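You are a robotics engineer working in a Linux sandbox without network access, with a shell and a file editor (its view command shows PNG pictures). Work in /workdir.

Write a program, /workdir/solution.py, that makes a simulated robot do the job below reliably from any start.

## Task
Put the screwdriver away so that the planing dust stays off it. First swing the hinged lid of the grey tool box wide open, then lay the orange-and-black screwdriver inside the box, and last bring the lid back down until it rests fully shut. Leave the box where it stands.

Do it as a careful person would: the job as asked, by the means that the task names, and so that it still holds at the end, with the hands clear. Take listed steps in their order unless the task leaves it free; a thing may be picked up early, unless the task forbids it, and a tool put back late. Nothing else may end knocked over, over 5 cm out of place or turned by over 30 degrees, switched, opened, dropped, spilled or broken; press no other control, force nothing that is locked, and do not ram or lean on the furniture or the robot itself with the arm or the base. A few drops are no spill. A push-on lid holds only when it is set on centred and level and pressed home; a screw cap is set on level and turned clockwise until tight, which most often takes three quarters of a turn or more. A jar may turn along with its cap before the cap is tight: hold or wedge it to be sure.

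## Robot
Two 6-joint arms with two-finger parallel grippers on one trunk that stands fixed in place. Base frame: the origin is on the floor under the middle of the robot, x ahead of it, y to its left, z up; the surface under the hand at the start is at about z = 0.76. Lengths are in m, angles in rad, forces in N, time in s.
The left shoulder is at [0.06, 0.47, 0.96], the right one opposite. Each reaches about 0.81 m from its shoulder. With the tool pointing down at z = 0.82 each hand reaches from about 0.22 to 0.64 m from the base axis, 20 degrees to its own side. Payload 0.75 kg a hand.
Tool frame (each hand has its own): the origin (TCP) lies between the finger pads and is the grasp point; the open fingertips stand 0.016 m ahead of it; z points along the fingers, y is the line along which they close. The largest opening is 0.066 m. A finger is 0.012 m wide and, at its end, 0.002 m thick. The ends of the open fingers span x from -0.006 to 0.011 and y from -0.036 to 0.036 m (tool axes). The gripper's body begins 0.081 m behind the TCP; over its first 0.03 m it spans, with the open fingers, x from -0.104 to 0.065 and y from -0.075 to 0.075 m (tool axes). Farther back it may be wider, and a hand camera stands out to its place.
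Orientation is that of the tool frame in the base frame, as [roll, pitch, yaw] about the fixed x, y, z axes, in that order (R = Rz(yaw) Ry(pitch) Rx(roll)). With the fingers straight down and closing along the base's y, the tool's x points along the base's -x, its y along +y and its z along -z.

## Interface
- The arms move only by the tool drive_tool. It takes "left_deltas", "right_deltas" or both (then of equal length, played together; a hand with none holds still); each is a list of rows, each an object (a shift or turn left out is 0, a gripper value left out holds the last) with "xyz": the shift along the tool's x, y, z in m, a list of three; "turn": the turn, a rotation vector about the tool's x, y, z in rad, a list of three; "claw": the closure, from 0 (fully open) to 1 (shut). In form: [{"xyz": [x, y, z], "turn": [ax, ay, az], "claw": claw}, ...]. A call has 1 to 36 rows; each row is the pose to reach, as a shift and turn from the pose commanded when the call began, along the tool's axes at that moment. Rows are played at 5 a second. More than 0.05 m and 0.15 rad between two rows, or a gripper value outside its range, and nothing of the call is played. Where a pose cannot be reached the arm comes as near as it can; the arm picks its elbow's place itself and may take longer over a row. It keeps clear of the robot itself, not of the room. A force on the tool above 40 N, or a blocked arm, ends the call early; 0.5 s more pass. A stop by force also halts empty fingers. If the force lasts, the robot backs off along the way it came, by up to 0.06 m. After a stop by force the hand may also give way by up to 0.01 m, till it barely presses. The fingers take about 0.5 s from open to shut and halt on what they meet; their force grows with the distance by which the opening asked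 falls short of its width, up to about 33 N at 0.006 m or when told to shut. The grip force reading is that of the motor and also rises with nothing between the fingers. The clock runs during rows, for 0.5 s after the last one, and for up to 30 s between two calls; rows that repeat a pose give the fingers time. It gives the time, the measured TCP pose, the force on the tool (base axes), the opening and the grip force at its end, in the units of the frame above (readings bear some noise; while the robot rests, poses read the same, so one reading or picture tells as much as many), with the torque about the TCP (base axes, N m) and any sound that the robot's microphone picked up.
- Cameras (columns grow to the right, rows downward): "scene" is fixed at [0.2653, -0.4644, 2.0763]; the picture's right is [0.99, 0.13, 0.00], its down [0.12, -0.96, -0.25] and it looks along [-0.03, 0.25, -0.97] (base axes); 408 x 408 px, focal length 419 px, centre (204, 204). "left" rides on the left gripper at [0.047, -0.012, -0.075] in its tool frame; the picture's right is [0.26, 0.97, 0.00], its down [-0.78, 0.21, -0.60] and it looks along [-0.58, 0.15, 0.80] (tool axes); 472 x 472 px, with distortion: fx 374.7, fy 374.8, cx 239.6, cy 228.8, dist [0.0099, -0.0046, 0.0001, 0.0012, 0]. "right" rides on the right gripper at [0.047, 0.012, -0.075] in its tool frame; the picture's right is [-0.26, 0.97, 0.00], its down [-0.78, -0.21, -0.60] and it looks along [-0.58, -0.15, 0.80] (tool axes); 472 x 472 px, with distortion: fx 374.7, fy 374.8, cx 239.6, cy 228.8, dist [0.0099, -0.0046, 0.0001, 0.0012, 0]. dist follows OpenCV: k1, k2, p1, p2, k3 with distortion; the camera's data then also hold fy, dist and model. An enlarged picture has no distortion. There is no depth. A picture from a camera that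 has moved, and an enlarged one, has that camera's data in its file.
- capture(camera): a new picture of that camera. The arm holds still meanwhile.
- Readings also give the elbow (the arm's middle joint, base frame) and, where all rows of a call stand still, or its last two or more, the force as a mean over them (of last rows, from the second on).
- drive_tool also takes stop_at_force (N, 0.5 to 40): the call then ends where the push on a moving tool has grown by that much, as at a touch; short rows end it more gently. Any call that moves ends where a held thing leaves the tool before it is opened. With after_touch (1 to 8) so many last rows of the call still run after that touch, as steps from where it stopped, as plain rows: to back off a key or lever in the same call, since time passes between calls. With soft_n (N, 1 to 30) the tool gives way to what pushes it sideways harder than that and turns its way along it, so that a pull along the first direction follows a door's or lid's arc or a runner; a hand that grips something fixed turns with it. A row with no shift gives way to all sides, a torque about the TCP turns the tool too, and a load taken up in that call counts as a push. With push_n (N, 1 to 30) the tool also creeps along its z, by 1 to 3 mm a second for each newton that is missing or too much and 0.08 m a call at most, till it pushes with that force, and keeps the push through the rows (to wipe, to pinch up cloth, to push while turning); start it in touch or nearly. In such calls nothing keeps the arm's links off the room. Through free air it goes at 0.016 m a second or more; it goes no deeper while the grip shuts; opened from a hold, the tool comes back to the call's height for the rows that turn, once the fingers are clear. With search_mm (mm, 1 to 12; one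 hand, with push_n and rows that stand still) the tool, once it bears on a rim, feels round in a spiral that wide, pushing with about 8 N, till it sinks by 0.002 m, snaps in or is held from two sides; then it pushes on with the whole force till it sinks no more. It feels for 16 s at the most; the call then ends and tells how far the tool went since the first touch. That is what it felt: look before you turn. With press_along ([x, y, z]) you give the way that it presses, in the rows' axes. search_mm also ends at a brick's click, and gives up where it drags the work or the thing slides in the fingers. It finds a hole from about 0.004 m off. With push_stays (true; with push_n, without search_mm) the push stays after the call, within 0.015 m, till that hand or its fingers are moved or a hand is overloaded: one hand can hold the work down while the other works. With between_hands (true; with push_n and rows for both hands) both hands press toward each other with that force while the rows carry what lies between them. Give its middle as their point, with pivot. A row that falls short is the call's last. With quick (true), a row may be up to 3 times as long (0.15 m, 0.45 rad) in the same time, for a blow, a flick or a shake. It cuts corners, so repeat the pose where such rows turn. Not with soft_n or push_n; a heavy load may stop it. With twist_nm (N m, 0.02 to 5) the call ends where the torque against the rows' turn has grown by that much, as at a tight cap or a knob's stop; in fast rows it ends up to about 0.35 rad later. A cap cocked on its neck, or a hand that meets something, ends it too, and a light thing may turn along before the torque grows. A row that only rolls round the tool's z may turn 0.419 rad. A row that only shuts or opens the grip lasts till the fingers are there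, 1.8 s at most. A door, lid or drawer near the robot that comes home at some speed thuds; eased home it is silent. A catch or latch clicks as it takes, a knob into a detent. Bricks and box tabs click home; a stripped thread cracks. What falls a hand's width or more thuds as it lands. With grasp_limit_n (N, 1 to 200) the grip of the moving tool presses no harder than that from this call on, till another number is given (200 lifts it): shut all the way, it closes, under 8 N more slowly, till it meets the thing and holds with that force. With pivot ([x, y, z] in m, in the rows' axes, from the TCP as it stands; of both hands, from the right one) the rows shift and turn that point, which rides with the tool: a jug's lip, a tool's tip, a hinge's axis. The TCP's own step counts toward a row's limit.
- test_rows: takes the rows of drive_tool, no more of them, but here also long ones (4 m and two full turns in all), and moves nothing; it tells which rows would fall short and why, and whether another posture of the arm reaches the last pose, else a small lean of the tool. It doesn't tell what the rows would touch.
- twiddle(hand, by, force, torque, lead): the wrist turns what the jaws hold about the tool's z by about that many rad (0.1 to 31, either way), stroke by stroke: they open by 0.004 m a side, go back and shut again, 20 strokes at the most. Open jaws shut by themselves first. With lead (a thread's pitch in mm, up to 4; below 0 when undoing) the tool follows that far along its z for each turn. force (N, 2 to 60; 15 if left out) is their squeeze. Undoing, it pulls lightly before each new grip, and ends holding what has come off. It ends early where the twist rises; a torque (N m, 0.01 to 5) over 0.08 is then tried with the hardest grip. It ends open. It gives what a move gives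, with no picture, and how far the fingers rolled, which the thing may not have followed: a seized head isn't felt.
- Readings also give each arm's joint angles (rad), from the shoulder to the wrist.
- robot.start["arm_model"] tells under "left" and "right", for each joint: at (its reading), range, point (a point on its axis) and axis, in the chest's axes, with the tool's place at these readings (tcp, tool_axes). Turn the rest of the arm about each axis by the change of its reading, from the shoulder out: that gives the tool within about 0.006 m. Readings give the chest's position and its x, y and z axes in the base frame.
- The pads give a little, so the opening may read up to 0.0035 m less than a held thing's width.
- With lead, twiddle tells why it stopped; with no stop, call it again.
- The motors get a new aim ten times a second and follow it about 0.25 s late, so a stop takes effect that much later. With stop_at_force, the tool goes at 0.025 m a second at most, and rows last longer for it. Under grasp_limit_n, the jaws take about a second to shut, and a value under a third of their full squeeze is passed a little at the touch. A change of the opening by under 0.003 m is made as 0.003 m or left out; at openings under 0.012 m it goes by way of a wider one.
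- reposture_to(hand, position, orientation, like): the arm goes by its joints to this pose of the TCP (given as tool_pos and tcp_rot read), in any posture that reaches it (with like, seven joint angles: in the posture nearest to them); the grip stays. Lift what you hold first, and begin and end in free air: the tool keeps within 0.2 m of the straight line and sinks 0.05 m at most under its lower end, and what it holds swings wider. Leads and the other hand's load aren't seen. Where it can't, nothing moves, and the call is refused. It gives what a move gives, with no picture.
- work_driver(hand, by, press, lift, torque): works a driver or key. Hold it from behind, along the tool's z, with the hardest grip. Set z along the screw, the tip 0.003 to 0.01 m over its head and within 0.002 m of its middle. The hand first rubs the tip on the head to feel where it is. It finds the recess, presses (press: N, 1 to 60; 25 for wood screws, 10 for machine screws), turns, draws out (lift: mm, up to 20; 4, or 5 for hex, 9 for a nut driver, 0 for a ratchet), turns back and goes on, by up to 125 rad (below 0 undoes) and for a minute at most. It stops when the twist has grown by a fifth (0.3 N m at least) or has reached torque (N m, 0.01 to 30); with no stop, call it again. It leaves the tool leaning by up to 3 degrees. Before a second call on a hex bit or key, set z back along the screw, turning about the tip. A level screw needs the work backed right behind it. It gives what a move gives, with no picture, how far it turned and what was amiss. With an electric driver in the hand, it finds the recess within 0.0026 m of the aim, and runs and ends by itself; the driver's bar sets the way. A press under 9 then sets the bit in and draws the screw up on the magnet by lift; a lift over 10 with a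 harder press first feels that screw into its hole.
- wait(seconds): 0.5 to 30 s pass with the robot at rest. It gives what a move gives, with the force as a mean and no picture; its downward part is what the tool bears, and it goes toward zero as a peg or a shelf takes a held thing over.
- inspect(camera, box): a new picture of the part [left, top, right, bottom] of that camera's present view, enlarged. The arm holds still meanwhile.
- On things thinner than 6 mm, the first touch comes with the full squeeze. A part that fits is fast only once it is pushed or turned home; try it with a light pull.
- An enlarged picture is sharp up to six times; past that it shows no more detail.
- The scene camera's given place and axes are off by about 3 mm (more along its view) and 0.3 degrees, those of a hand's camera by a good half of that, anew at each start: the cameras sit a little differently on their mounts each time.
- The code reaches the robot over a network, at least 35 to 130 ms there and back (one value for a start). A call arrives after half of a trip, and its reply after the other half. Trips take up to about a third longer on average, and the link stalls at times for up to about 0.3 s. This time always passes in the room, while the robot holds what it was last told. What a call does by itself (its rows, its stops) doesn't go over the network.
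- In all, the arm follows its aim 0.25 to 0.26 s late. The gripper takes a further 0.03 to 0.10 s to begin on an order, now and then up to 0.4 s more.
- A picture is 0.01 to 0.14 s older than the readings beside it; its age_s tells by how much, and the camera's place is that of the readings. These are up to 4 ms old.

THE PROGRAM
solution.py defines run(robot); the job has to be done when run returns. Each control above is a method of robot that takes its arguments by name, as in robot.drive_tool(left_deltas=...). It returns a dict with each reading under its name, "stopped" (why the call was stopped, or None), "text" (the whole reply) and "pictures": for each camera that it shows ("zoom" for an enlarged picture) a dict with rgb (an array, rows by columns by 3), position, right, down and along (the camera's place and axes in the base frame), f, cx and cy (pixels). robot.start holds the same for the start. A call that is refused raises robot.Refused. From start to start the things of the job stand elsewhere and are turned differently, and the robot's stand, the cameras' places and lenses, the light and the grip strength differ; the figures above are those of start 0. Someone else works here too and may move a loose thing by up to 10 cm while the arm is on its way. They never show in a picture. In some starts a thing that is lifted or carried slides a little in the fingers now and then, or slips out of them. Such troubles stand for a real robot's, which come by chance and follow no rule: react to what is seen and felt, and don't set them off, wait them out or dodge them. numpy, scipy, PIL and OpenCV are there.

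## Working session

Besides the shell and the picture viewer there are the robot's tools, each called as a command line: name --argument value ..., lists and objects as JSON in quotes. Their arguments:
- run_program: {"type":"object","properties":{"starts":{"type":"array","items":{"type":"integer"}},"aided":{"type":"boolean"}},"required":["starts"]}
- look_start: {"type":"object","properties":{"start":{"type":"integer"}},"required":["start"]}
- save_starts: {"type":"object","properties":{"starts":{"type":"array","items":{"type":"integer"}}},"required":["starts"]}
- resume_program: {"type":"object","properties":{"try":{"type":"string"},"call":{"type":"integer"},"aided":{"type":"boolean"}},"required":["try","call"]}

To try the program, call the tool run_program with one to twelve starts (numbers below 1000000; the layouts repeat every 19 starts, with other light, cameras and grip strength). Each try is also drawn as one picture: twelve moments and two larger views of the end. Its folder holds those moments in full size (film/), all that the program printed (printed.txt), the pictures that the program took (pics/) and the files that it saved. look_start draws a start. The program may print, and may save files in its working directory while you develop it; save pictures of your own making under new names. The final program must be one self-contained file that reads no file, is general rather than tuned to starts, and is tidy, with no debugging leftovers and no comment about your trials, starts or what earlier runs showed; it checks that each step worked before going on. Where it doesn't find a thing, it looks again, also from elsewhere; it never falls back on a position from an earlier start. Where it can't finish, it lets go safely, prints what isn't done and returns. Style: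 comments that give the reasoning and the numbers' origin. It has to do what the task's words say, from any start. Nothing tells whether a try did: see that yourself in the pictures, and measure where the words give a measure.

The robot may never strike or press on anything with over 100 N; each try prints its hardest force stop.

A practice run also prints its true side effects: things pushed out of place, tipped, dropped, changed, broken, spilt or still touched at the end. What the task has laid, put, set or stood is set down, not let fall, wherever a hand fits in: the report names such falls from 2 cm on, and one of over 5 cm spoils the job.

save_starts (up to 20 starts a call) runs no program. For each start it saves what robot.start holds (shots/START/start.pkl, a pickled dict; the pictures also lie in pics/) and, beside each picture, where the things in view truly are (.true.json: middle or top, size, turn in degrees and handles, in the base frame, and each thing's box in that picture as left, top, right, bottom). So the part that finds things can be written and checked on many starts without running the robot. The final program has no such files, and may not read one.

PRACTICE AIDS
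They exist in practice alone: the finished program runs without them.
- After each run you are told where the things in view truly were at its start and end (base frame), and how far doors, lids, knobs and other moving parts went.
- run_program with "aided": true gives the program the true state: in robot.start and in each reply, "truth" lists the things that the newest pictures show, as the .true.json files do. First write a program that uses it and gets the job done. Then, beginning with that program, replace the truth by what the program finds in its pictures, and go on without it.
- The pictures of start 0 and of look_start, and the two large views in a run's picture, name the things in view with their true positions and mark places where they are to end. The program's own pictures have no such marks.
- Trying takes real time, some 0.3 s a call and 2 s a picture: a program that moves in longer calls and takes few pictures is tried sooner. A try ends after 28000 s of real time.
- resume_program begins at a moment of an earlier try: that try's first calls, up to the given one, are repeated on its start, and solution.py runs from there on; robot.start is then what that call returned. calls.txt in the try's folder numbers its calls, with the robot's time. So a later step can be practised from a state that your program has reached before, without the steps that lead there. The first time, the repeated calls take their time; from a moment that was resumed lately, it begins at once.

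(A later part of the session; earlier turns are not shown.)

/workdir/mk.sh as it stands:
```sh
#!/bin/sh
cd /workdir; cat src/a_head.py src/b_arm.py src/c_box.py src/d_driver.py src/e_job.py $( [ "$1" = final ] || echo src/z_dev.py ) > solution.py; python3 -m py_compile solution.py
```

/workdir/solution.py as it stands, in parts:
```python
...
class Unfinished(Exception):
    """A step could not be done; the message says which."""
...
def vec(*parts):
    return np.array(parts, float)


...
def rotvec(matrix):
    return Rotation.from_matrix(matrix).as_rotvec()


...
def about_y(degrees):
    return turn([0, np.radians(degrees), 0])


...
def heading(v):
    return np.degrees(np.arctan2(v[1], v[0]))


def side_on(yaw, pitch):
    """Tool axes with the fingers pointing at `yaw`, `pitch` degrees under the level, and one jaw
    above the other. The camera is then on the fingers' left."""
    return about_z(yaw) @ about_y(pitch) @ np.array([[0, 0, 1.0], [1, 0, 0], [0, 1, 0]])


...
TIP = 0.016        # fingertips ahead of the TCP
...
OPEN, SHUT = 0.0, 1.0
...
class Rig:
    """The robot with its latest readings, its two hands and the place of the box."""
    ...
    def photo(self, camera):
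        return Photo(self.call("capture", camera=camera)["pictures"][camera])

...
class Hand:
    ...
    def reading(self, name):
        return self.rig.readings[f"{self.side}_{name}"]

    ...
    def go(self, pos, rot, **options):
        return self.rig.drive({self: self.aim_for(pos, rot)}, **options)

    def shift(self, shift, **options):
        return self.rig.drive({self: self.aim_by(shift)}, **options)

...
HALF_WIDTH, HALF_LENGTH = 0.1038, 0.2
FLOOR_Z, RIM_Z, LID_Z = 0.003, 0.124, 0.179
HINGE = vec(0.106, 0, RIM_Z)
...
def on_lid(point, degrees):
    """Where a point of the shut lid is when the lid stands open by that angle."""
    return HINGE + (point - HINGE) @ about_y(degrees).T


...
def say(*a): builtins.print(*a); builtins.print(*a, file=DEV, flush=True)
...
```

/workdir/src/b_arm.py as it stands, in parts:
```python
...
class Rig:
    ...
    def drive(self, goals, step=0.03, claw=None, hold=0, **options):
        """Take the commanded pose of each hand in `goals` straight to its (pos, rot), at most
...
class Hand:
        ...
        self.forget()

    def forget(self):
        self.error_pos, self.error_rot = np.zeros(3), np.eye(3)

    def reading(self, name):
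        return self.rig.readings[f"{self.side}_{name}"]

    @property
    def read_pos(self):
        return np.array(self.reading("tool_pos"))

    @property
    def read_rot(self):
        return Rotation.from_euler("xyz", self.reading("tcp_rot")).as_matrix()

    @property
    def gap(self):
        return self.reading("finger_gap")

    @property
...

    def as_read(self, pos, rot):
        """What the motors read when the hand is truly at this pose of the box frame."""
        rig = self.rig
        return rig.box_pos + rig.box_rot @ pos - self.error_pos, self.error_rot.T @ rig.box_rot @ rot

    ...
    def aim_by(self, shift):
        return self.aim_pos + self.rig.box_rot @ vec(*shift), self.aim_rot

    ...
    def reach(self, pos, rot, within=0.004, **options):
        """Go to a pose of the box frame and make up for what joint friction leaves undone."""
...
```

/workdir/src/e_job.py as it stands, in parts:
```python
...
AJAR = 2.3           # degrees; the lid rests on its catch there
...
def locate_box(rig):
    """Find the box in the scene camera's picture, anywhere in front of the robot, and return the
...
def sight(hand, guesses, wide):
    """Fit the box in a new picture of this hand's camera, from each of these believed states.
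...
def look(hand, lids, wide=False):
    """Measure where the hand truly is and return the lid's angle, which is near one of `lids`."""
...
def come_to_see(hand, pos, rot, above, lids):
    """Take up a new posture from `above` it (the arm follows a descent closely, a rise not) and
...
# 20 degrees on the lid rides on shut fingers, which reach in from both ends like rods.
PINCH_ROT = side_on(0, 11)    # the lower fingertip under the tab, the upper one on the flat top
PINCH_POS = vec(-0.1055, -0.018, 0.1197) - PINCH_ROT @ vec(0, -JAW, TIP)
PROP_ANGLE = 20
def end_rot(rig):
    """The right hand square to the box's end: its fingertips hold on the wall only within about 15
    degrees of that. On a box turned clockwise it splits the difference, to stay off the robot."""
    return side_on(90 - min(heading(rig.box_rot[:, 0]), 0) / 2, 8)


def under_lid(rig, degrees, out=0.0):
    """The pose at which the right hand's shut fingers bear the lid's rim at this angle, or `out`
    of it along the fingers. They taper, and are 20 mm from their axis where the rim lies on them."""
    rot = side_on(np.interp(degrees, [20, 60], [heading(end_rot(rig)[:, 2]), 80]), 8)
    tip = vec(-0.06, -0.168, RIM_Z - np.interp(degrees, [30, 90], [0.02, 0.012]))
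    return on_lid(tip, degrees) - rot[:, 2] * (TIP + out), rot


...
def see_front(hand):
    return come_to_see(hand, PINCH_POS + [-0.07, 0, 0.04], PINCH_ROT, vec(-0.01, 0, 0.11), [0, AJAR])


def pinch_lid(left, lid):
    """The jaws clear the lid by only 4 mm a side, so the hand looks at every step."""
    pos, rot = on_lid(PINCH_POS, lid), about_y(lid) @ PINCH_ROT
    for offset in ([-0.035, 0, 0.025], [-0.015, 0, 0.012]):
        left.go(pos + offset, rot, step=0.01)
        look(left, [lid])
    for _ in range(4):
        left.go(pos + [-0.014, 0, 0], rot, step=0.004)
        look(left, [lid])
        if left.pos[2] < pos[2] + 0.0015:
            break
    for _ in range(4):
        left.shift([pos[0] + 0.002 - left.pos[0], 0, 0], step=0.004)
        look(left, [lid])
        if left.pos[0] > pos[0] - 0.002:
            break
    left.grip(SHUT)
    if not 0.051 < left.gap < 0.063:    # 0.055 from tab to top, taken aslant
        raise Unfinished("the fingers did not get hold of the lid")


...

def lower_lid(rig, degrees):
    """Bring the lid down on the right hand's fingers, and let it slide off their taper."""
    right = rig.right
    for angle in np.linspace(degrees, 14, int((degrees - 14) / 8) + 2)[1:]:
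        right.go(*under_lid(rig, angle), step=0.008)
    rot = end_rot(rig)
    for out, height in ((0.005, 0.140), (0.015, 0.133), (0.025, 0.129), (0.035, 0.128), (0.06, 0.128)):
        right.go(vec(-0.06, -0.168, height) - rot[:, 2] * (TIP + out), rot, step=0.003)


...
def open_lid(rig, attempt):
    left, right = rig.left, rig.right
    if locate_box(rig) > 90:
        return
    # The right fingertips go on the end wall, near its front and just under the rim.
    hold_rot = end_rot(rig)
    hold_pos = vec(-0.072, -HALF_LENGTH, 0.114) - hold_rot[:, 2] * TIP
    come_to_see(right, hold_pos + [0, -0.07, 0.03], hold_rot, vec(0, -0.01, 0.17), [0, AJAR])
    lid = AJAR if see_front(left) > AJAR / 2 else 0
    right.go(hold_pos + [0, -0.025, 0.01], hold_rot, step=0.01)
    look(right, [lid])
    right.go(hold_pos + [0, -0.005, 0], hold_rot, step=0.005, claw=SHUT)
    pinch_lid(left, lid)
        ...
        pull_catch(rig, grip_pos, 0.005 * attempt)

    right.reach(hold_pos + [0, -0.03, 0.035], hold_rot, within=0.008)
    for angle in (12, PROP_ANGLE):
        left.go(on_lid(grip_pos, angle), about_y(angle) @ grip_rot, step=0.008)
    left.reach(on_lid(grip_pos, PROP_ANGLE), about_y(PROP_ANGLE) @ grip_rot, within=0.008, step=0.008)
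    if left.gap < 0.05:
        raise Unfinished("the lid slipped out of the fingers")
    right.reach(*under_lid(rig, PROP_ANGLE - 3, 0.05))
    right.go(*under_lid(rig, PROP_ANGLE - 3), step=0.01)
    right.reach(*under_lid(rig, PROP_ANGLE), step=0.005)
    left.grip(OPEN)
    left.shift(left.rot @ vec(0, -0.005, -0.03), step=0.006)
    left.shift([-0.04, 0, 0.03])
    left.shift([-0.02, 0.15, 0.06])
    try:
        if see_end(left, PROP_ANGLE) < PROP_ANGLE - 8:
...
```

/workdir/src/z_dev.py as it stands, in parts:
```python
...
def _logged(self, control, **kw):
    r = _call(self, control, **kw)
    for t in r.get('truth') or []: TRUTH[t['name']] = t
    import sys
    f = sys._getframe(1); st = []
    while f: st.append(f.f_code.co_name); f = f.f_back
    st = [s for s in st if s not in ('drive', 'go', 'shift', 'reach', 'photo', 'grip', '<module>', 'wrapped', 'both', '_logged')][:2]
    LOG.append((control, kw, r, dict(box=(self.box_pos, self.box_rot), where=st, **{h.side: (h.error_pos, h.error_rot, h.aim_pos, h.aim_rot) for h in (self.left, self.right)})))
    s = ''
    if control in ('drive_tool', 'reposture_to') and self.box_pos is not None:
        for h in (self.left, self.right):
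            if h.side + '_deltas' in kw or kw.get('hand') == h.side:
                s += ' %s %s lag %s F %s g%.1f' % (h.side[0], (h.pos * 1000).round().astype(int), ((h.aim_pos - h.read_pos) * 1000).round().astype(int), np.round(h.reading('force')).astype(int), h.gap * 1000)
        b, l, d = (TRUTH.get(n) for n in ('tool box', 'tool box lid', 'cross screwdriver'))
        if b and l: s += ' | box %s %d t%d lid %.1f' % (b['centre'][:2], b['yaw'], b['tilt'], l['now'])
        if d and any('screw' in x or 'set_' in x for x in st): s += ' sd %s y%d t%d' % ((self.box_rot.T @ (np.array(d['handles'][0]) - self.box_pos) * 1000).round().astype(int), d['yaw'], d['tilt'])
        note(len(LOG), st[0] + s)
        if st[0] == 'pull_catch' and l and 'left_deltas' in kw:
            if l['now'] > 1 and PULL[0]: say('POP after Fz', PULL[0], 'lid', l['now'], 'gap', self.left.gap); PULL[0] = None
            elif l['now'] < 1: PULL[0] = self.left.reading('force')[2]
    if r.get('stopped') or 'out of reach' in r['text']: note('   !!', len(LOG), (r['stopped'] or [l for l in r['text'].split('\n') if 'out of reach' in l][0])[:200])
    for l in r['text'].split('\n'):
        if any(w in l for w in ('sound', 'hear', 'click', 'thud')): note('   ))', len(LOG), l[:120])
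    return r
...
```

```bash
cd /workdir && python3 - <<'EOF'
import re
s=open('src/e_job.py').read()
old=s[s.index("    for _ in range(4):\n        left.shift([pos[0] + 0.002"):s.index("    left.grip(SHUT)\n    if not 0.051")]
new='''    # The tab is 6 mm deep and the camera judges depth to 3 mm, so the hand goes on until it sees
    # that the box gives way to it.
    untouched = left.error_pos
    left.shift([pos[0] - 0.002 - left.pos[0], 0, 0], step=0.004)
    for _ in range(7):
        look(left, [lid])
        if (untouched - left.error_pos) @ left.rig.box_rot[:, 0] > 0.002 or left.pos[0] > pos[0] + 0.007:
            break
        left.shift([0.003, 0, 0], step=0.004)
'''
s=s.replace(old,new)
s=s.replace("PINCH_POS = vec(-0.1055, -0.018, 0.1197)","PINCH_POS = vec(-0.1055, -0.022, 0.1205)")
open('src/e_job.py','w').write(s)
EOF
cat > exp25.py <<'EOF'

def _run(robot):
    rig = Rig(robot); left, right = rig.left, rig.right
    locate_box(rig)
    rot = side_on(heading(end_rot(rig)[:, 2]), 32)
    pos = vec(-0.076, -HALF_LENGTH, 0.146) - rot[:, 2] * TIP
    come_to_see(right, pos + [0, -0.07, 0.04], rot, vec(0, -0.01, 0.14), [0])
    see_front(left)
    right.go(pos + [0, -0.03, 0.01], rot, step=0.01); look(right, [0])
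    right.go(pos + [0, -0.012, 0.003], rot, step=0.005, claw=SHUT)
    pinch_lid(left, 0)
    say('pinched at call', len(LOG))
    part2(rig, pos, rot)
def part2(rig, pos, rot):
    left, right = rig.left, rig.right
    def show(tag):
        b = TRUTH['tool box']
        say(tag, len(LOG), 'A', (left.pos * 1000).round(1), np.round(left.reading('force')), np.round(left.reading('wrist_torque'), 1), 'g%.1f' % (left.gap * 1000), 'B', ((right.pos + TIP * right.rot[:, 2]) * 1000).round(1), np.round(right.reading('force')), b['centre'], b['yaw'], 't', b['tilt'], 'lid', TRUTH['tool box lid']['now'])
    grip = left.pos; show('grip')
    for _ in range(10):
        left.shift([0.001, 0, 0.006], step=0.003); show('lift')
        if left.pos[2] > grip[2] + 0.012: break
    if TRUTH['tool box lid']['now'] > 1: return
    moved = (left.pos - grip) * [1, 1, 0]
    right.go(pos + moved + [0, -0.001, 0], about_y(3) @ rot, step=0.004); show('near')
    right.shift([0, 0.007, 0], step=0.003); show('touch')
    for k in range(16):
        if not right.shift([0, 0.0005, -0.003], step=0.003): show('stop'); break
        show('down')
        if TRUTH['tool box lid']['now'] > 2.4: break
    rig.photo('left')
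EOF
./mk.sh; cat exp25.py >> solution.py
```

```text
(no output)
```

run_program --starts '[2,13]' --aided true

```text
start 2: the program ran to its end; ended at 50 s after 45 calls; force stops 0; side effects: tool box lid is still touched; picture: runs/039_start2/film.png
truly, at the start (base frame, m): tool box lid middle [0.363, 0.057, 0.927], turned to -0.0 degrees (shut 0.0, open 105.0); cross screwdriver middle [0.422, -0.384, 0.775], turned -98.0 degrees; tool box middle [0.364, 0.057, 0.821], turned -86.0 degrees
truly, at the end (base frame, m): tool box lid middle [0.395, 0.07, 0.948], turned to 11.9 degrees (shut 0.0, open 105.0); cross screwdriver middle [0.422, -0.384, 0.775], turned -98.0 degrees; tool box middle [0.384, 0.07, 0.822], turned -87.0 degrees
truly, parts that move: tool box lid turns from 0 (shut) to 105 (open) degrees: -0 at the start, -0 to 11.9 on the way, 11.9 at the end
pinched at call 29
grip 29 A [-112.6  -23.2  154.4] [-5.  7.  3.] [ 0.  -0.  -0.1] g54.8 B [ -73.8 -211.3  149.3] [-3. -2.  3.] [0.371, 0.057, 0.822] -85.0 t 0 lid 0.0
lift 30 A [-112.4  -23.2  154.4] [-4.  1. -3.] [-0.2 -0.1 -0.1] g54.8 B [ -73.8 -211.2  149.3] [-4. -2.  3.] [0.371, 0.057, 0.822] -85.0 t 0 lid 0.0
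lift 31 A [-111.6  -23.   154.6] [-4. -3. -6.] [-0.3 -0.3 -0.1] g54.8 B [ -73.7 -211.2  149.2] [-2. -2.  2.] [0.372, 0.058, 0.822] -85.0 t 0 lid 0.0
lift 32 A [-110.2  -22.5  154.9] [ -4.  -3. -10.] [-0.5 -0.2 -0.2] g54.8 B [ -73.7 -211.2  149.1] [-3. -2.  3.] [0.373, 0.058, 0.822] -86.0 t 0 lid 0.0
lift 33 A [-109.   -21.6  155.6] [ -3.  -3. -14.] [-0.6 -0.2 -0.2] g54.8 B [ -73.7 -211.2  149.1] [-2. -1.  2.] [0.374, 0.058, 0.822] -86.0 t 0 lid 0.0
lift 34 A [-106.6  -21.   158.1] [ -2.  -3. -18.] [-0.6 -0.2  0. ] g54.6 B [ -73.7 -211.1  149. ] [-2. -2.  3.] [0.376, 0.059, 0.823] -86.0 t 1 lid 0.0
lift 35 A [-104.2  -20.4  162.5] [ -0.  -7. -19.] [-0.5 -0.1 -0.1] g54.3 B [ -73.7 -211.1  149. ] [-2. -2.  2.] [0.377, 0.06, 0.825] -86.0 t 2 lid 0.1
lift 36 A [-100.7  -19.7  169.1] [  1. -10. -18.] [-0.5 -0.3  0.1] g53.9 B [ -73.7 -211.3  148.9] [-2. -1.  2.] [0.378, 0.061, 0.829] -86.0 t 4 lid 0.1
near 37 A [-100.1  -18.7  169.5] [  1.  -8. -17.] [-0.4 -0.2 -0.5] g53.9 B [ -64.5 -201.   144.2] [-11.  -9.   4.] [0.378, 0.061, 0.829] -86.0 t 4 lid 0.1
touch 38 A [-100.   -16.6  169.5] [ -1.  -6. -16.] [-0.2 -0.2 -0.4] g53.9 B [ -61.7 -198.6  143.6] [ -8. -18.   4.] [0.379, 0.064, 0.829] -87.0 t 4 lid 0.0
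down 39 A [-99.6 -15.8 169.3] [ -1.  -6. -16.] [-0.2 -0.2 -0.4] g54.1 B [ -60.6 -198.1  141.2] [ -5. -17.   6.] [0.379, 0.064, 0.829] -87.0 t 4 lid 0.0
down 40 A [-99.3 -15.  169.4] [ -1.  -4. -16.] [-0.2 -0.3 -0.4] g54.1 B [ -59.6 -197.8  138.6] [ -2. -17.   6.] [0.38, 0.065, 0.829] -87.0 t 4 lid 0.0
down 41 A [-99.1 -14.8 169.7] [  0.  -4. -16.] [-0.1 -0.4 -0.2] g53.9 B [ -59.6 -196.3  137.2] [ -1. -14.   7.] [0.38, 0.066, 0.829] -87.0 t 4 lid 0.1
down 42 A [-98.9 -14.  169. ] [ -0.  -4. -17.] [-0.1 -0.5 -0. ] g53.9 B [ -59.5 -194.7  136.6] [ -6. -16.  10.] [0.381, 0.067, 0.828] -87.0 t 4 lid 0.1
down 43 A [-98.9 -13.5 168.4] [ -0.  -4. -17.] [-0.1 -0.6  0.1] g53.9 B [ -59.2 -192.7  135.6] [ -5. -15.  12.] [0.382, 0.069, 0.828] -88.0 t 4 lid 0.1
stop 44 A [-101.5  -18.2  176. ] [ 0.  6. -0.] [-0.2 -0.3  0.1] g7.7 B [ -64.3 -186.8  129.7] [-2. -1. -1.] [0.384, 0.07, 0.822] -87.0 t 0 lid 11.9

start 13: the program ran to its end; ended at 61 s after 55 calls; force stops 0; side effects: tool box was pushed out of place; tool box is still touched; tool box lid is still touched; picture: runs/039_start13/film.png
truly, at the start (base frame, m): tool box lid middle [0.372, 0.025, 0.927], turned to -0.0 degrees (shut 0.0, open 105.0); cross screwdriver middle [0.307, -0.29, 0.775], turned 64.0 degrees; tool box middle [0.373, 0.025, 0.821], turned -90.0 degrees
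truly, at the end (base frame, m): tool box lid middle [0.407, 0.032, 0.943], turned to 0.0 degrees (shut 0.0, open 105.0); cross screwdriver middle [0.307, -0.29, 0.775], turned 64.0 degrees; tool box middle [0.388, 0.032, 0.839], turned -91.0 degrees; taped cord splice middle [0.651, -0.398, 0.767], turned 138.0 degrees
truly, parts that move: tool box lid turns from 0 (shut) to 105 (open) degrees: -0 at the start, -0 to 0.1 on the way, 0 at the end
170.6] [-2.  3.  0.] [-0.4  0.1 -0.4] g7.7 B [ -62.2 -194.4  145.6] [-10. -14.   3.] [0.384, 0.027, 0.84] -91.0 t 12 lid 0.0
down 39 A [-98.2 -15.3 170.2] [-2.  3.  0.] [-0.4  0.  -0.3] g7.7 B [ -61.3 -193.   142.6] [ -8. -13.   4.] [0.385, 0.029, 0.84] -91.0 t 11 lid 0.0
down 40 A [-98.1 -14.9 170.1] [-2.  5.  0.] [-0.4  0.  -0.3] g7.7 B [ -60.4 -192.8  140. ] [ -7. -13.   3.] [0.385, 0.029, 0.84] -91.0 t 11 lid 0.0
down 41 A [-98.1 -14.4 170.1] [-3.  5. -0.] [-0.4  0.  -0.3] g7.7 B [ -59.5 -192.5  136.8] [ -2. -11.   4.] [0.385, 0.029, 0.84] -91.0 t 11 lid 0.0
down 42 A [-97.9 -14.1 169.9] [-1.  6.  0.] [-0.4  0.  -0.2] g7.7 B [ -59.  -191.8  134.7] [ -3. -13.   5.] [0.386, 0.03, 0.839] -91.0 t 11 lid 0.0
down 43 A [-97.5 -13.8 169.6] [-2.  6. -1.] [-0.4  0.  -0.3] g7.7 B [ -57.9 -191.6  132.4] [ -0. -12.   6.] [0.386, 0.03, 0.839] -91.0 t 11 lid 0.0
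down 44 A [-97.5 -13.7 169.5] [-1.  6.  0.] [-0.4  0.  -0.3] g7.7 B [ -57.8 -191.1  128.5] [ -1. -12.   5.] [0.386, 0.03, 0.839] -91.0 t 11 lid 0.0
down 45 A [-97.1 -13.2 169.3] [-2.  7. -1.] [-0.4 -0.  -0.2] g7.7 B [ -57.5 -190.3  126.3] [  1. -12.   5.] [0.387, 0.031, 0.839] -91.0 t 11 lid 0.0
down 46 A [-97.1 -13.2 169.2] [-2.  7.  1.] [-0.4  0.  -0.1] g7.7 B [ -57.3 -190.1  123.9] [  0. -11.   5.] [0.387, 0.031, 0.839] -91.0 t 11 lid 0.0
down 47 A [-96.8 -12.8 169. ] [-2.  7. -1.] [-0.4 -0.  -0.2] g7.7 B [ -56.7 -189.7  121. ] [  3. -12.   6.] [0.387, 0.031, 0.839] -91.0 t 11 lid 0.0
down 48 A [-96.7 -12.5 169.1] [-2.  7. -0.] [-0.4 -0.   0. ] g7.7 B [ -57.1 -189.3  118.5] [ 2. -9.  5.] [0.387, 0.031, 0.839] -91.0 t 11 lid 0.0
down 49 A [-96.7 -12.5 169. ] [-2.  8.  0.] [-0.4  0.  -0.2] g7.7 B [ -57.1 -188.9  114.6] [  0. -13.   5.] [0.387, 0.031, 0.839] -91.0 t 11 lid 0.0
down 50 A [-96.7 -12.4 168.9] [-2.  8. -0.] [-0.4 -0.  -0.2] g7.7 B [ -57.  -188.7  111.3] [ -0. -13.   6.] [0.387, 0.031, 0.839] -91.0 t 11 lid 0.0
down 51 A [-96.1 -11.8 168.5] [-2.  9.  1.] [-0.4 -0.  -0.2] g7.7 B [ -57.2 -188.   106.9] [  2. -14.   6.] [0.388, 0.032, 0.839] -91.0 t 11 lid 0.0
down 52 A [-96.1 -11.7 168.4] [-2.  9.  0.] [-0.4 -0.  -0.1] g7.7 B [ -56.9 -187.8  104.2] [ -0. -13.   5.] [0.388, 0.032, 0.839] -91.0 t 11 lid 0.0
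down 53 A [-96.1 -11.6 168.3] [-2.  9.  0.] [-0.4 -0.1  0. ] g7.7 B [ -57.2 -187.6  101.2] [ -1. -12.   6.] [0.388, 0.032, 0.839] -91.0 t 11 lid 0.0
down 54 A [-96.1 -11.6 168.2] [-3.  9.  0.] [-0.4 -0.  -0. ] g7.7 B [ -56.7 -187.4   97.6] [ -0. -13.   5.] [0.388, 0.032, 0.839] -91.0 t 11 lid 0.0
```

```bash
cd /workdir && head -14 runs/039_start13/printed.txt | cut -c1-200; sed -n 1,60p runs/039_start13/dev.txt | grep -E "pinch|sight|!!" | cut -c1-180; echo; grep -E "pinch|sight|!!|\)\)" runs/039_start2/dev.txt | cut -c1-220
```

```text
pinched at call 27
grip 27 A [-112.8  -22.7  153.7] [-7.  5.  5.] [-0.  -0.8  0.4] g54.4 B [ -76.6 -213.2  145.7] [-5. -3.  3.] [0.378, 0.024, 0.822] -89.0 t 0 lid -0.0
lift 28 A [-112.2  -22.8  153.8] [-6. -0.  0.] [-0.2 -0.9  0.4] g54.4 B [ -76.5 -213.2  145.7] [-5. -3.  4.] [0.379, 0.024, 0.822] -89.0 t 0 lid -0.0
lift 29 A [-111.9  -22.9  153.8] [-6. -9. -5.] [-0.3 -1.   0.3] g54.4 B [ -76.5 -213.2  145.7] [-4. -2.  3.] [0.379, 0.024, 0.822] -89.0 t 0 lid 0.0
lift 30 A [-111.1  -22.3  153.7] [ -5.  -6. -10.] [-0.6 -1.1  0.2] g54.4 B [ -76.4 -213.1  145.7] [-3. -2.  4.] [0.38, 0.024, 0.822] -90.0 t 0 lid 0.0
lift 31 A [-108.5  -21.3  155.2] [ -4.  -5. -12.] [-0.6 -0.7  0.2] g54.5 B [ -76.3 -213.1  145.6] [-3. -2.  2.] [0.382, 0.025, 0.822] -90.0 t 0 lid 0.0
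lift 32 A [-106.   -20.1  157.6] [ -3. -11. -14.] [-0.5 -0.5  0.2] g54.5 B [ -76.3 -213.1  145.6] [-3. -1.  3.] [0.384, 0.025, 0.823] -90.0 t 1 lid 0.0
lift 33 A [-103.7  -19.   159.2] [ -1.  -8. -16.] [-0.6 -0.1 -0.1] g54.4 B [ -76.2 -213.   145.6] [-3. -2.  4.] [0.385, 0.026, 0.824] -91.0 t 1 lid 0.1
lift 34 A [-101.6  -18.   162. ] [  0.  -8. -19.] [-0.6 -0.1  0. ] g54.3 B [ -76.2 -213.   145.5] [-3. -2.  2.] [0.386, 0.027, 0.825] -91.0 t 2 lid 0.1
lift 35 A [-99.5 -17.2 165.6] [ -0.  -3. -20.] [-0.6 -0.2  0.1] g54.1 B [ -76.1 -213.   145.5] [-1. -1.  3.] [0.387, 0.027, 0.827] -91.0 t 3 lid 0.1
lift 36 A [-98.3 -17.  172. ] [-2.  4.  0.] [-0.2 -0.3  0.1] g7.7 B [ -76.6 -213.1  145.2] [-1.  0. -1.] [0.384, 0.027, 0.84] -91.0 t 12 lid 0.0
near 37 A [-98.7 -17.  171.5] [0. 1. 0.] [-0.4 -0.2 -0.1] g7.7 B [ -61.5 -197.6  146.7] [-11.  -5.   2.] [0.384, 0.027, 0.84] -91.0 t 12 lid 0.0
touch 38 A [-98.8 -16.4 170.6] [-2.  3.  0.] [-0.4  0.1 -0.4] g7.7 B [ -62.2 -194.4  145.6] [-10. -14.   3.] [0.384, 0.027, 0.84] -91.0 t 12 lid 0.0
down 39 A [-98.2 -15.3 170.2] [-2.  3.  0.] [-0.4  0.  -0.3] g7.7 B [ -61.3 -193.   142.6] [ -8. -13.   4.] [0.385, 0.029, 0.84] -91.0 t 11 lid 0.0
   .. 4 sight score 58 share 0.65 [-3.4  4.9 -4.5] [-2.3 -0.4  1.1] lid -0.0 (-0.0)
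   .. 7 sight score 73 share 0.76 [ 1.6  3.4 -2. ] [ 5.6  1.8 -0. ] lid 0.3 (-0.0)
   .. 9 sight score 48 share 0.62 [-0.1  0.2  0.5] [0.  0.2 0.5] lid 0.0 (-0.0)
11 pinch_lid l [-149  -23  184] lag [ 1 -1  2] F [-2 -2  4] g66.0 | box [0.373, 0.025] -90 t0 lid -0.0
   .. 12 sight score 41 share 0.65 [ 4.4  0.3 -3.4] [-0.5 -0.1 -1. ] lid 0.0 (-0.0)
13 pinch_lid l [-132  -21  168] lag [ 3 -2  2] F [-1  7  5] g66.0 | box [0.373, 0.025] -90 t0 lid -0.0
   .. 14 sight score 88 share 0.74 [-1.9  1.5 -0.2] [-0.2 -0.1  0.5] lid 0.0 (-0.0)
15 pinch_lid l [-128  -21  153] lag [ 2 -3  5] F [-2 14  5] g66.0 | box [0.373, 0.025] -90 t0 lid -0.0
   .. 16 sight score 98 share 0.69 [-1.1  0.3 -0.3] [-0.2 -0.1  0.3] lid 0.0 (-0.0)
17 pinch_lid l [-117  -21  152] lag [ 2 -3  6] F [-2  8  4] g66.0 | box [0.373, 0.025] -90 t0 lid -0.0
   .. 18 sight score 93 share 0.67 [0.2 0.1 0. ] [-0.  -0.1  0. ] lid 0.0 (-0.0)
19 pinch_lid l [-114  -21  152] lag [ 2 -3  6] F [-1  1  3] g66.0 | box [0.373, 0.025] -90 t0 lid -0.0
   .. 20 sight score 90 share 0.65 [-0.2  0.1 -0.2] [-0.  -0.1  0.1] lid 0.0 (-0.0)
21 pinch_lid l [-114  -22  152] lag [ 5 -2  6] F [-5  1  4] g65.9 | box [0.373, 0.025] -90 t0 lid -0.0
   .. 22 sight score 93 share 0.67 [-0.1  0.3  0. ] [-0.   0.1 -0.1] lid 0.0 (-0.0)
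23 pinch_lid l [-113  -22  151] lag [ 7 -1  6] F [-7  9  4] g65.9 | box [0.373, 0.025] -90 t0 lid -0.0
   .. 24 sight score 91 share 0.66 [-0.6  0.7 -0.1] [ 0.  -0.  -0.1] lid 0.0 (-0.0)
25 pinch_lid l [-111  -22  151] lag [7 0 6] F [-7 11  5] g66.0 | box [0.376, 0.024] -90 t0 lid -0.0
   .. 26 sight score 93 share 0.67 [-2.5  0.9  0.3] [ 0.  -0.  -0.4] lid 0.0 (-0.0)
27 pinch_lid l [-113  -23  154] lag [7 1 4] F [-7  5  5] g54.4 | box [0.378, 0.024] -89 t0 lid -0.0
pinched at call 27
   !! 36 stopped in row 3 (left hand): the held thing left the tool; the commanded pose is now the measured one

   .. 4 sight score 63 share 0.64 [-24.   -3.2 -15.5] [-5.5 -1.6  5.7] lid 0.0 (-0.0)
   .. 7 sight score 50 share 0.80 [-13.3  -8.5   5.6] [ 1.8 -2.  -1.7] lid 0.0 (-0.0)
   .. 9 sight score 56 share 0.70 [-1.7  2.6  1.3] [0.4 0.5 1.2] lid 0.0 (-0.0)
11 pinch_lid l [-150  -23  177] lag [ 2 -1  8] F [-1 -6  1] g66.0 | box [0.364, 0.057] -86 t0 lid -0.0
   .. 12 sight score 48 share 0.67 [ 2.2 -4.1 -1.4] [ 0.4 -0.2 -0.1] lid -0.0 (-0.0)
13 pinch_lid l [-130  -22  168] lag [ 2 -1  8] F [-2 -6  1] g66.0 | box [0.364, 0.057] -86 t0 lid -0.0
   .. 14 sight score 87 share 0.72 [-0.6  4.1  0.1] [-0.3  0.1 -0.5] lid -0.0 (-0.0)
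15 pinch_lid l [-128  -20  159] lag [ 1 -3  5] F [ 0 14  5] g66.0 | box [0.364, 0.057] -86 t0 lid -0.0
   .. 16 sight score 98 share 0.71 [-0.3  0.1 -0.3] [ 0. -0.  0.] lid -0.0 (-0.0)
17 pinch_lid l [-129  -21  156] lag [ 1 -4  5] F [ 0 14  4] g66.0 | box [0.364, 0.057] -86 t0 lid -0.0
   .. 18 sight score 97 share 0.70 [-0.   0.   0.1] [-0.   0.   0.1] lid -0.0 (-0.0)
19 pinch_lid l [-118  -22  157] lag [ 2 -3  5] F [-2 13  4] g66.0 | box [0.364, 0.057] -86 t0 lid -0.0
   .. 20 sight score 102 share 0.73 [ 0.6 -0.2 -0. ] [ 0.1  0.1 -0.3] lid -0.0 (-0.0)
21 pinch_lid l [-115  -22  156] lag [ 3 -3  5] F [-2 11  4] g66.0 | box [0.364, 0.057] -86 t0 lid -0.0
   .. 22 sight score 103 share 0.74 [0.1 0.3 0. ] [-0. -0. -0.] lid -0.0 (-0.0)
23 pinch_lid l [-114  -23  156] lag [ 5 -2  5] F [-4 13  5] g66.0 | box [0.364, 0.057] -86 t0 lid -0.0
   .. 24 sight score 94 share 0.68 [-0.8  0.2 -0.2] [-0.1  0.1  0.3] lid -0.0 (-0.0)
25 pinch_lid l [-114  -24  156] lag [ 7 -1  6] F [-7  8  4] g66.0 | box [0.365, 0.057] -86 t0 lid -0.0
   .. 26 sight score 105 share 0.75 [-0.6  0.6  0.2] [ 0.1 -0.1 -0.3] lid -0.0 (-0.0)
27 pinch_lid l [-112  -24  156] lag [7 0 6] F [-5  5  5] g66.0 | box [0.368, 0.057] -85 t0 lid -0.0
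   .. 28 sight score 104 share 0.75 [-2.7  0.5 -0. ] [ 0.1 -0.1 -0.4] lid -0.0 (-0.0)
29 pinch_lid l [-113  -23  154] lag [5 0 7] F [-5  7  3] g54.8 | box [0.371, 0.057] -85 t0 lid 0.0
pinched at call 29
   !! 44 stopped in row 2 (left hand): the held thing left the tool; the commanded pose is now the measured one
```

View /workdir/runs/039_start2/film.png

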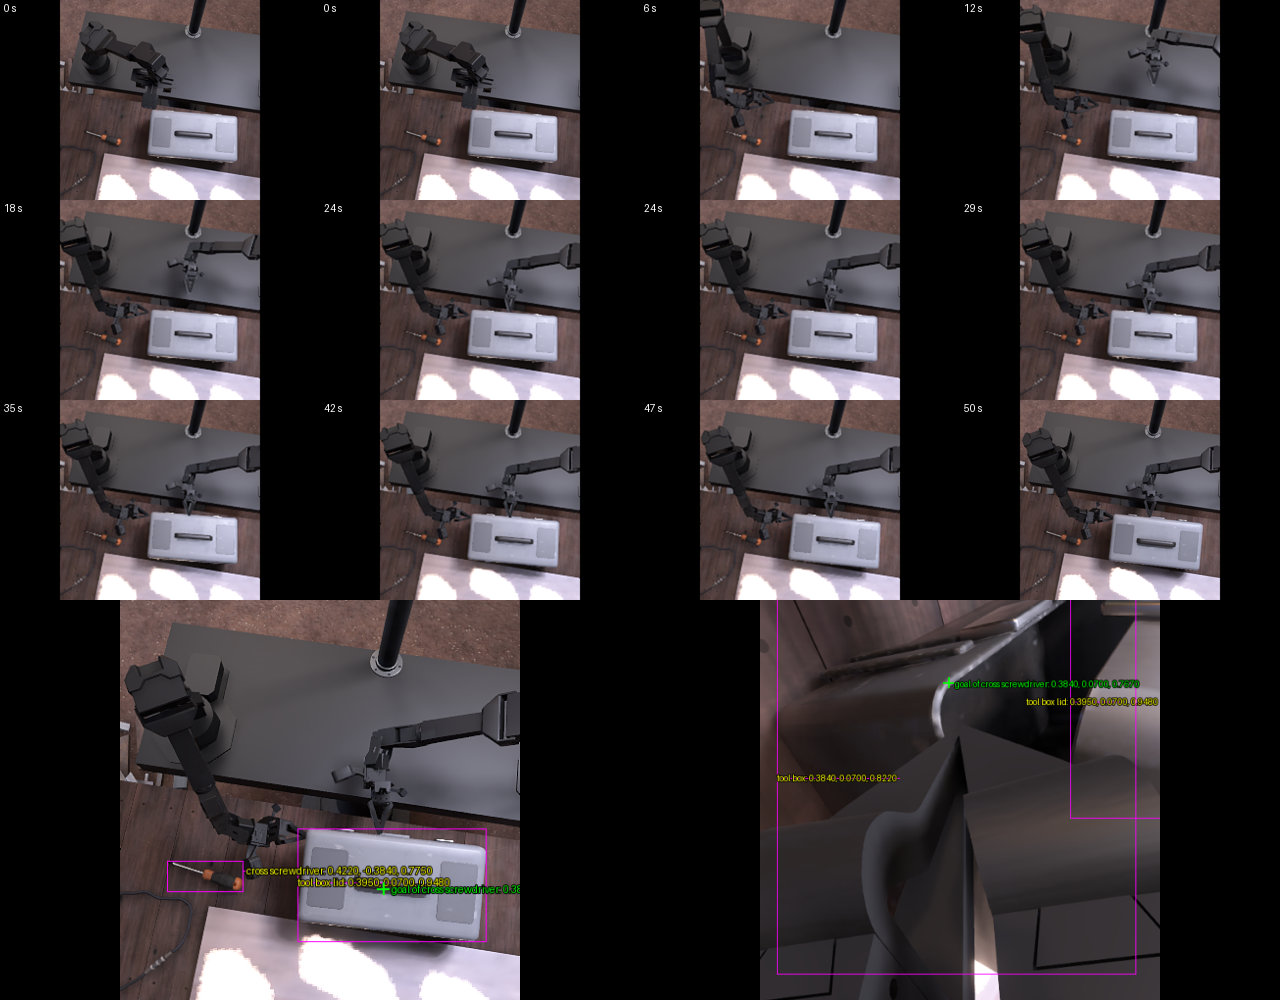

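```bash
cd /workdir
python3 - <<'EOF'
s=open('src/e_job.py').read()
a=s.index("def pinch_lid(left, lid):"); b=s.index("def lower_lid(")
new='''class Pinch:
    """The left hand's hold on the lid: one fingertip under the tab, the other on the flat top. If
    that one slips over the rounded edge, the jaws shut on the tab alone, which holds as well."""

    def __init__(self, hand, lid):
        self.hand = hand
        pos, rot = on_lid(PINCH_POS, lid), about_y(lid) @ PINCH_ROT
        # The jaws clear the lid by only 4 mm a side, so the hand looks at every step.
        for offset in ([-0.04, 0, 0.025], [-0.018, 0, 0.012]):
            hand.go(pos + offset, rot, step=0.01)
            look(hand, [lid])
        for _ in range(4):
            hand.go(pos + [-0.014, 0, 0], rot, step=0.004)
            look(hand, [lid])
            if hand.pos[2] < pos[2] + 0.0015:
                break
        # The tab is 6 mm deep and the camera judges depth to 3 mm, so the hand goes on until it
        # sees the box give way. Lifting then draws the box back to its place.
        untouched = hand.error_pos
        hand.shift([pos[0] - 0.001 - hand.pos[0], 0, 0], step=0.004)
        for _ in range(8):
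            look(hand, [lid])
            if (untouched - hand.error_pos) @ hand.rig.box_rot[:, 0] > 0.002 or hand.pos[0] > pos[0] + 0.007:
                break
            hand.shift([0.003, 0, 0], step=0.004)
        hand.grip(SHUT)
        self.check()
        self.tip, self.rot = on_lid(hand.lower_tip, -lid), about_y(-lid) @ hand.rot
        hand.error_pos = untouched

    def check(self):
        if not (0.05 < self.hand.gap < 0.063 or 0.005 < self.hand.gap < 0.012):    # lid or tab
            raise Unfinished("the fingers have no hold on the lid")

    def pose(self, degrees):
        rot = about_y(degrees) @ self.rot
        return on_lid(self.tip, degrees) - rot @ vec(0, -self.hand.gap / 2, TIP), rot

    def risen(self):
        """By how many degrees the tab has come up, be it with the lid alone or with the whole box."""
        return np.degrees(np.arcsin((self.hand.lower_tip[2] - self.tip[2]) / (HINGE[0] - self.tip[0])))

    def lift(self, degrees):
        """The arm sticks and then starts, so the hand turns only as far as it has really risen."""
        for _ in range(20):
            now = self.risen()
            if now > degrees - 0.6:
                return
            self.hand.go(self.pose(min(now + 3, degrees))[0], self.pose(now + 1)[1], step=0.004)
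            self.check()
        raise Unfinished("the lid did not come up")

    def free(self):
        """Whether the camera, which rides on the lid, sees the body far enough under it."""
        guesses = [np.r_[self.pose(lid)[0] - self.hand.pos, rotvec(self.pose(lid)[1] @ self.hand.rot.T), lid]
                   for lid in (0, *np.arange(1.5, self.risen() + 3, 1.5))]
        state = sight(self.hand, guesses, False)
        return state is not None and state[6] > AJAR + 0.5


def on_seam(rig, degrees, offset):
    """The right hand's pose with its fingertips next to the seam, near the front of the box's end,
    when the box is tipped back by this angle."""
    rot = about_y(degrees) @ side_on(heading(end_rot(rig)[:, 2]), 32)
    return on_lid(vec(-0.074, -HALF_LENGTH, RIM_Z) + offset, degrees) - rot[:, 2] * TIP, rot


def break_catch(rig, pinch, harder):
    """A catch of over 7 N lets the box tip rather than open. The right fingertips then slide down
    its end, catch on the body's rim in the seam and push the body back onto the table. The left
    hand only holds still, so the friction in its joints works for it."""
    right = rig.right
    height = pinch.risen()
    right.go(*on_seam(rig, height, [0, -0.002, 0.009]), step=0.004)
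    right.shift([0, 0.007 + harder, 0], step=0.003)
    for step in range(18):
        whole = rig.drive({right: right.aim_by([0, 0.0005, -0.003]),
                           rig.left: rig.left.aim_by([0, 0, 0.002 * np.clip(height - pinch.risen(), 0, 2)])},
                          step=0.003)
        pinch.check()
        tip = (right.pos + TIP * right.rot[:, 2])[2]
        if not whole or tip < RIM_Z - 0.012 or (tip < RIM_Z + 0.008 and pinch.free()):
            break
    right.shift([0, -0.005, max(right.read_pos[2] - right.aim_pos[2], 0) + 0.004], step=0.004)
    right.shift([0, -0.035, 0.01], step=0.006)
    if not pinch.free():
        raise Unfinished("the lid's catch did not give")


'''
s=s[:a]+new+s[b:]
a=s.index("    # The right fingertips go on the end wall, near"); b=s.index("    right.reach(*under_lid(rig, PROP_ANGLE - 3, 0.05))")
new='''    come_to_see(right, *on_seam(rig, 0, [0, -0.07, 0.06]), vec(0, -0.01, 0.14), [0, AJAR])
    lid = AJAR if see_front(left) > AJAR / 2 else 0
    right.go(*on_seam(rig, 0, [0, -0.03, 0.035]), step=0.01)
    look(right, [lid])
    right.go(*on_seam(rig, 0, [0, -0.015, 0.03]), step=0.005, claw=SHUT)
    pinch = Pinch(left, lid)
    pinch.lift(4.6)
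    if not pinch.free():
        break_catch(rig, pinch, 0.003 * attempt)
    right.go(*under_lid(rig, PROP_ANGLE - 3, 0.06))
    pinch.lift(PROP_ANGLE)
'''
s=s[:a]+new+s[b:]
s=s.replace("PINCH_ROT = side_on(0, 11) ","PINCH_ROT = side_on(0, 15) ").replace("vec(-0.1055, -0.022, 0.1205)","vec(-0.1045, -0.023, 0.1195)")
open('src/e_job.py','w').write(s)
s=open('src/b_arm.py').read()
s=s.replace('''    def as_read(self''','''    @property
    def lower_tip(self):
        return self.pos + self.rot @ vec(0, -self.gap / 2, TIP)

    def as_read(self''')
open('src/b_arm.py','w').write(s)
s=open('src/z_dev.py').read()
a=s.index("        if st[0] == 'pull_catch'"); b=s.index("    if r.get('stopped')")
s=s[:a]+s[b:]
s=s.replace("s += ' %s %s lag %s F %s g%.1f' % (h.side[0], (h.pos * 1000).round().astype(int),","s += ' %s %s p%.0f lag %s F %s g%.1f' % (h.side[0], (h.pos * 1000).round().astype(int), -np.degrees(np.arcsin(h.rot[2, 2])),")
open('src/z_dev.py','w').write(s)
EOF
cat > exp26.py <<'EOF'

def _run(robot):
    rig = Rig(robot); left, right = rig.left, rig.right
    b0 = TRUTH['tool box']
    try: open_lid(rig, 0); say('OPENED')
    except Unfinished as e: say('FAIL', e)
    b = TRUTH['tool box']
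    say('calls', len(LOG), 'box moved', ((np.array(b['centre']) - b0['centre']) * 1000).round(), b['yaw'] - b0['yaw'], 'lid', TRUTH['tool box lid']['now'])
EOF
./mk.sh; cat exp26.py >> solution.py
```

```text
(no output)
```

run_program --starts '[2,13]' --aided true

```text
start 2: the program ran to its end; ended at 46 s after 39 calls; force stops 0; side effects: none; picture: runs/040_start2/film.png
truly, at the start (base frame, m): tool box lid middle [0.363, 0.057, 0.927], turned to -0.0 degrees (shut 0.0, open 105.0); cross screwdriver middle [0.422, -0.384, 0.775], turned -98.0 degrees; tool box middle [0.364, 0.057, 0.821], turned -86.0 degrees
truly, at the end (base frame, m): tool box lid middle [0.372, 0.069, 0.927], turned to -0.0 degrees (shut 0.0, open 105.0); cross screwdriver middle [0.422, -0.384, 0.775], turned -98.0 degrees; tool box middle [0.373, 0.069, 0.822], turned -88.0 degrees
truly, parts that move: tool box lid turns from 0 (shut) to 105 (open) degrees: -0 at the start, -0 to 0.1 on the way, -0 at the end
FAIL the fingers have no hold on the lid
calls 39 box moved [ 9. 12.  1.] -2.0 lid -0.0

start 13: the program ran to its end; ended at 98 s after 77 calls; force stops 0; side effects: none; picture: runs/040_start13/film.png
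truly, at the start (base frame, m): tool box lid middle [0.372, 0.025, 0.927], turned to -0.0 degrees (shut 0.0, open 105.0); cross screwdriver middle [0.307, -0.29, 0.775], turned 64.0 degrees; tool box middle [0.373, 0.025, 0.821], turned -90.0 degrees
truly, at the end (base frame, m): tool box lid middle [0.556, 0.027, 0.977], turned to 105.0 degrees (shut 0.0, open 105.0); cross screwdriver middle [0.307, -0.29, 0.775], turned 64.0 degrees; tool box middle [0.381, 0.025, 0.822], turned -89.0 degrees; taped cord splice middle [0.651, -0.398, 0.767], turned 138.0 degrees
truly, parts that move: tool box lid turns from 0 (shut) to 105 (open) degrees: -0 at the start, -0 to 105 on the way, 105 at the end
OPENED
calls 77 box moved [8. 0. 1.] 1.0 lid 105.0
```

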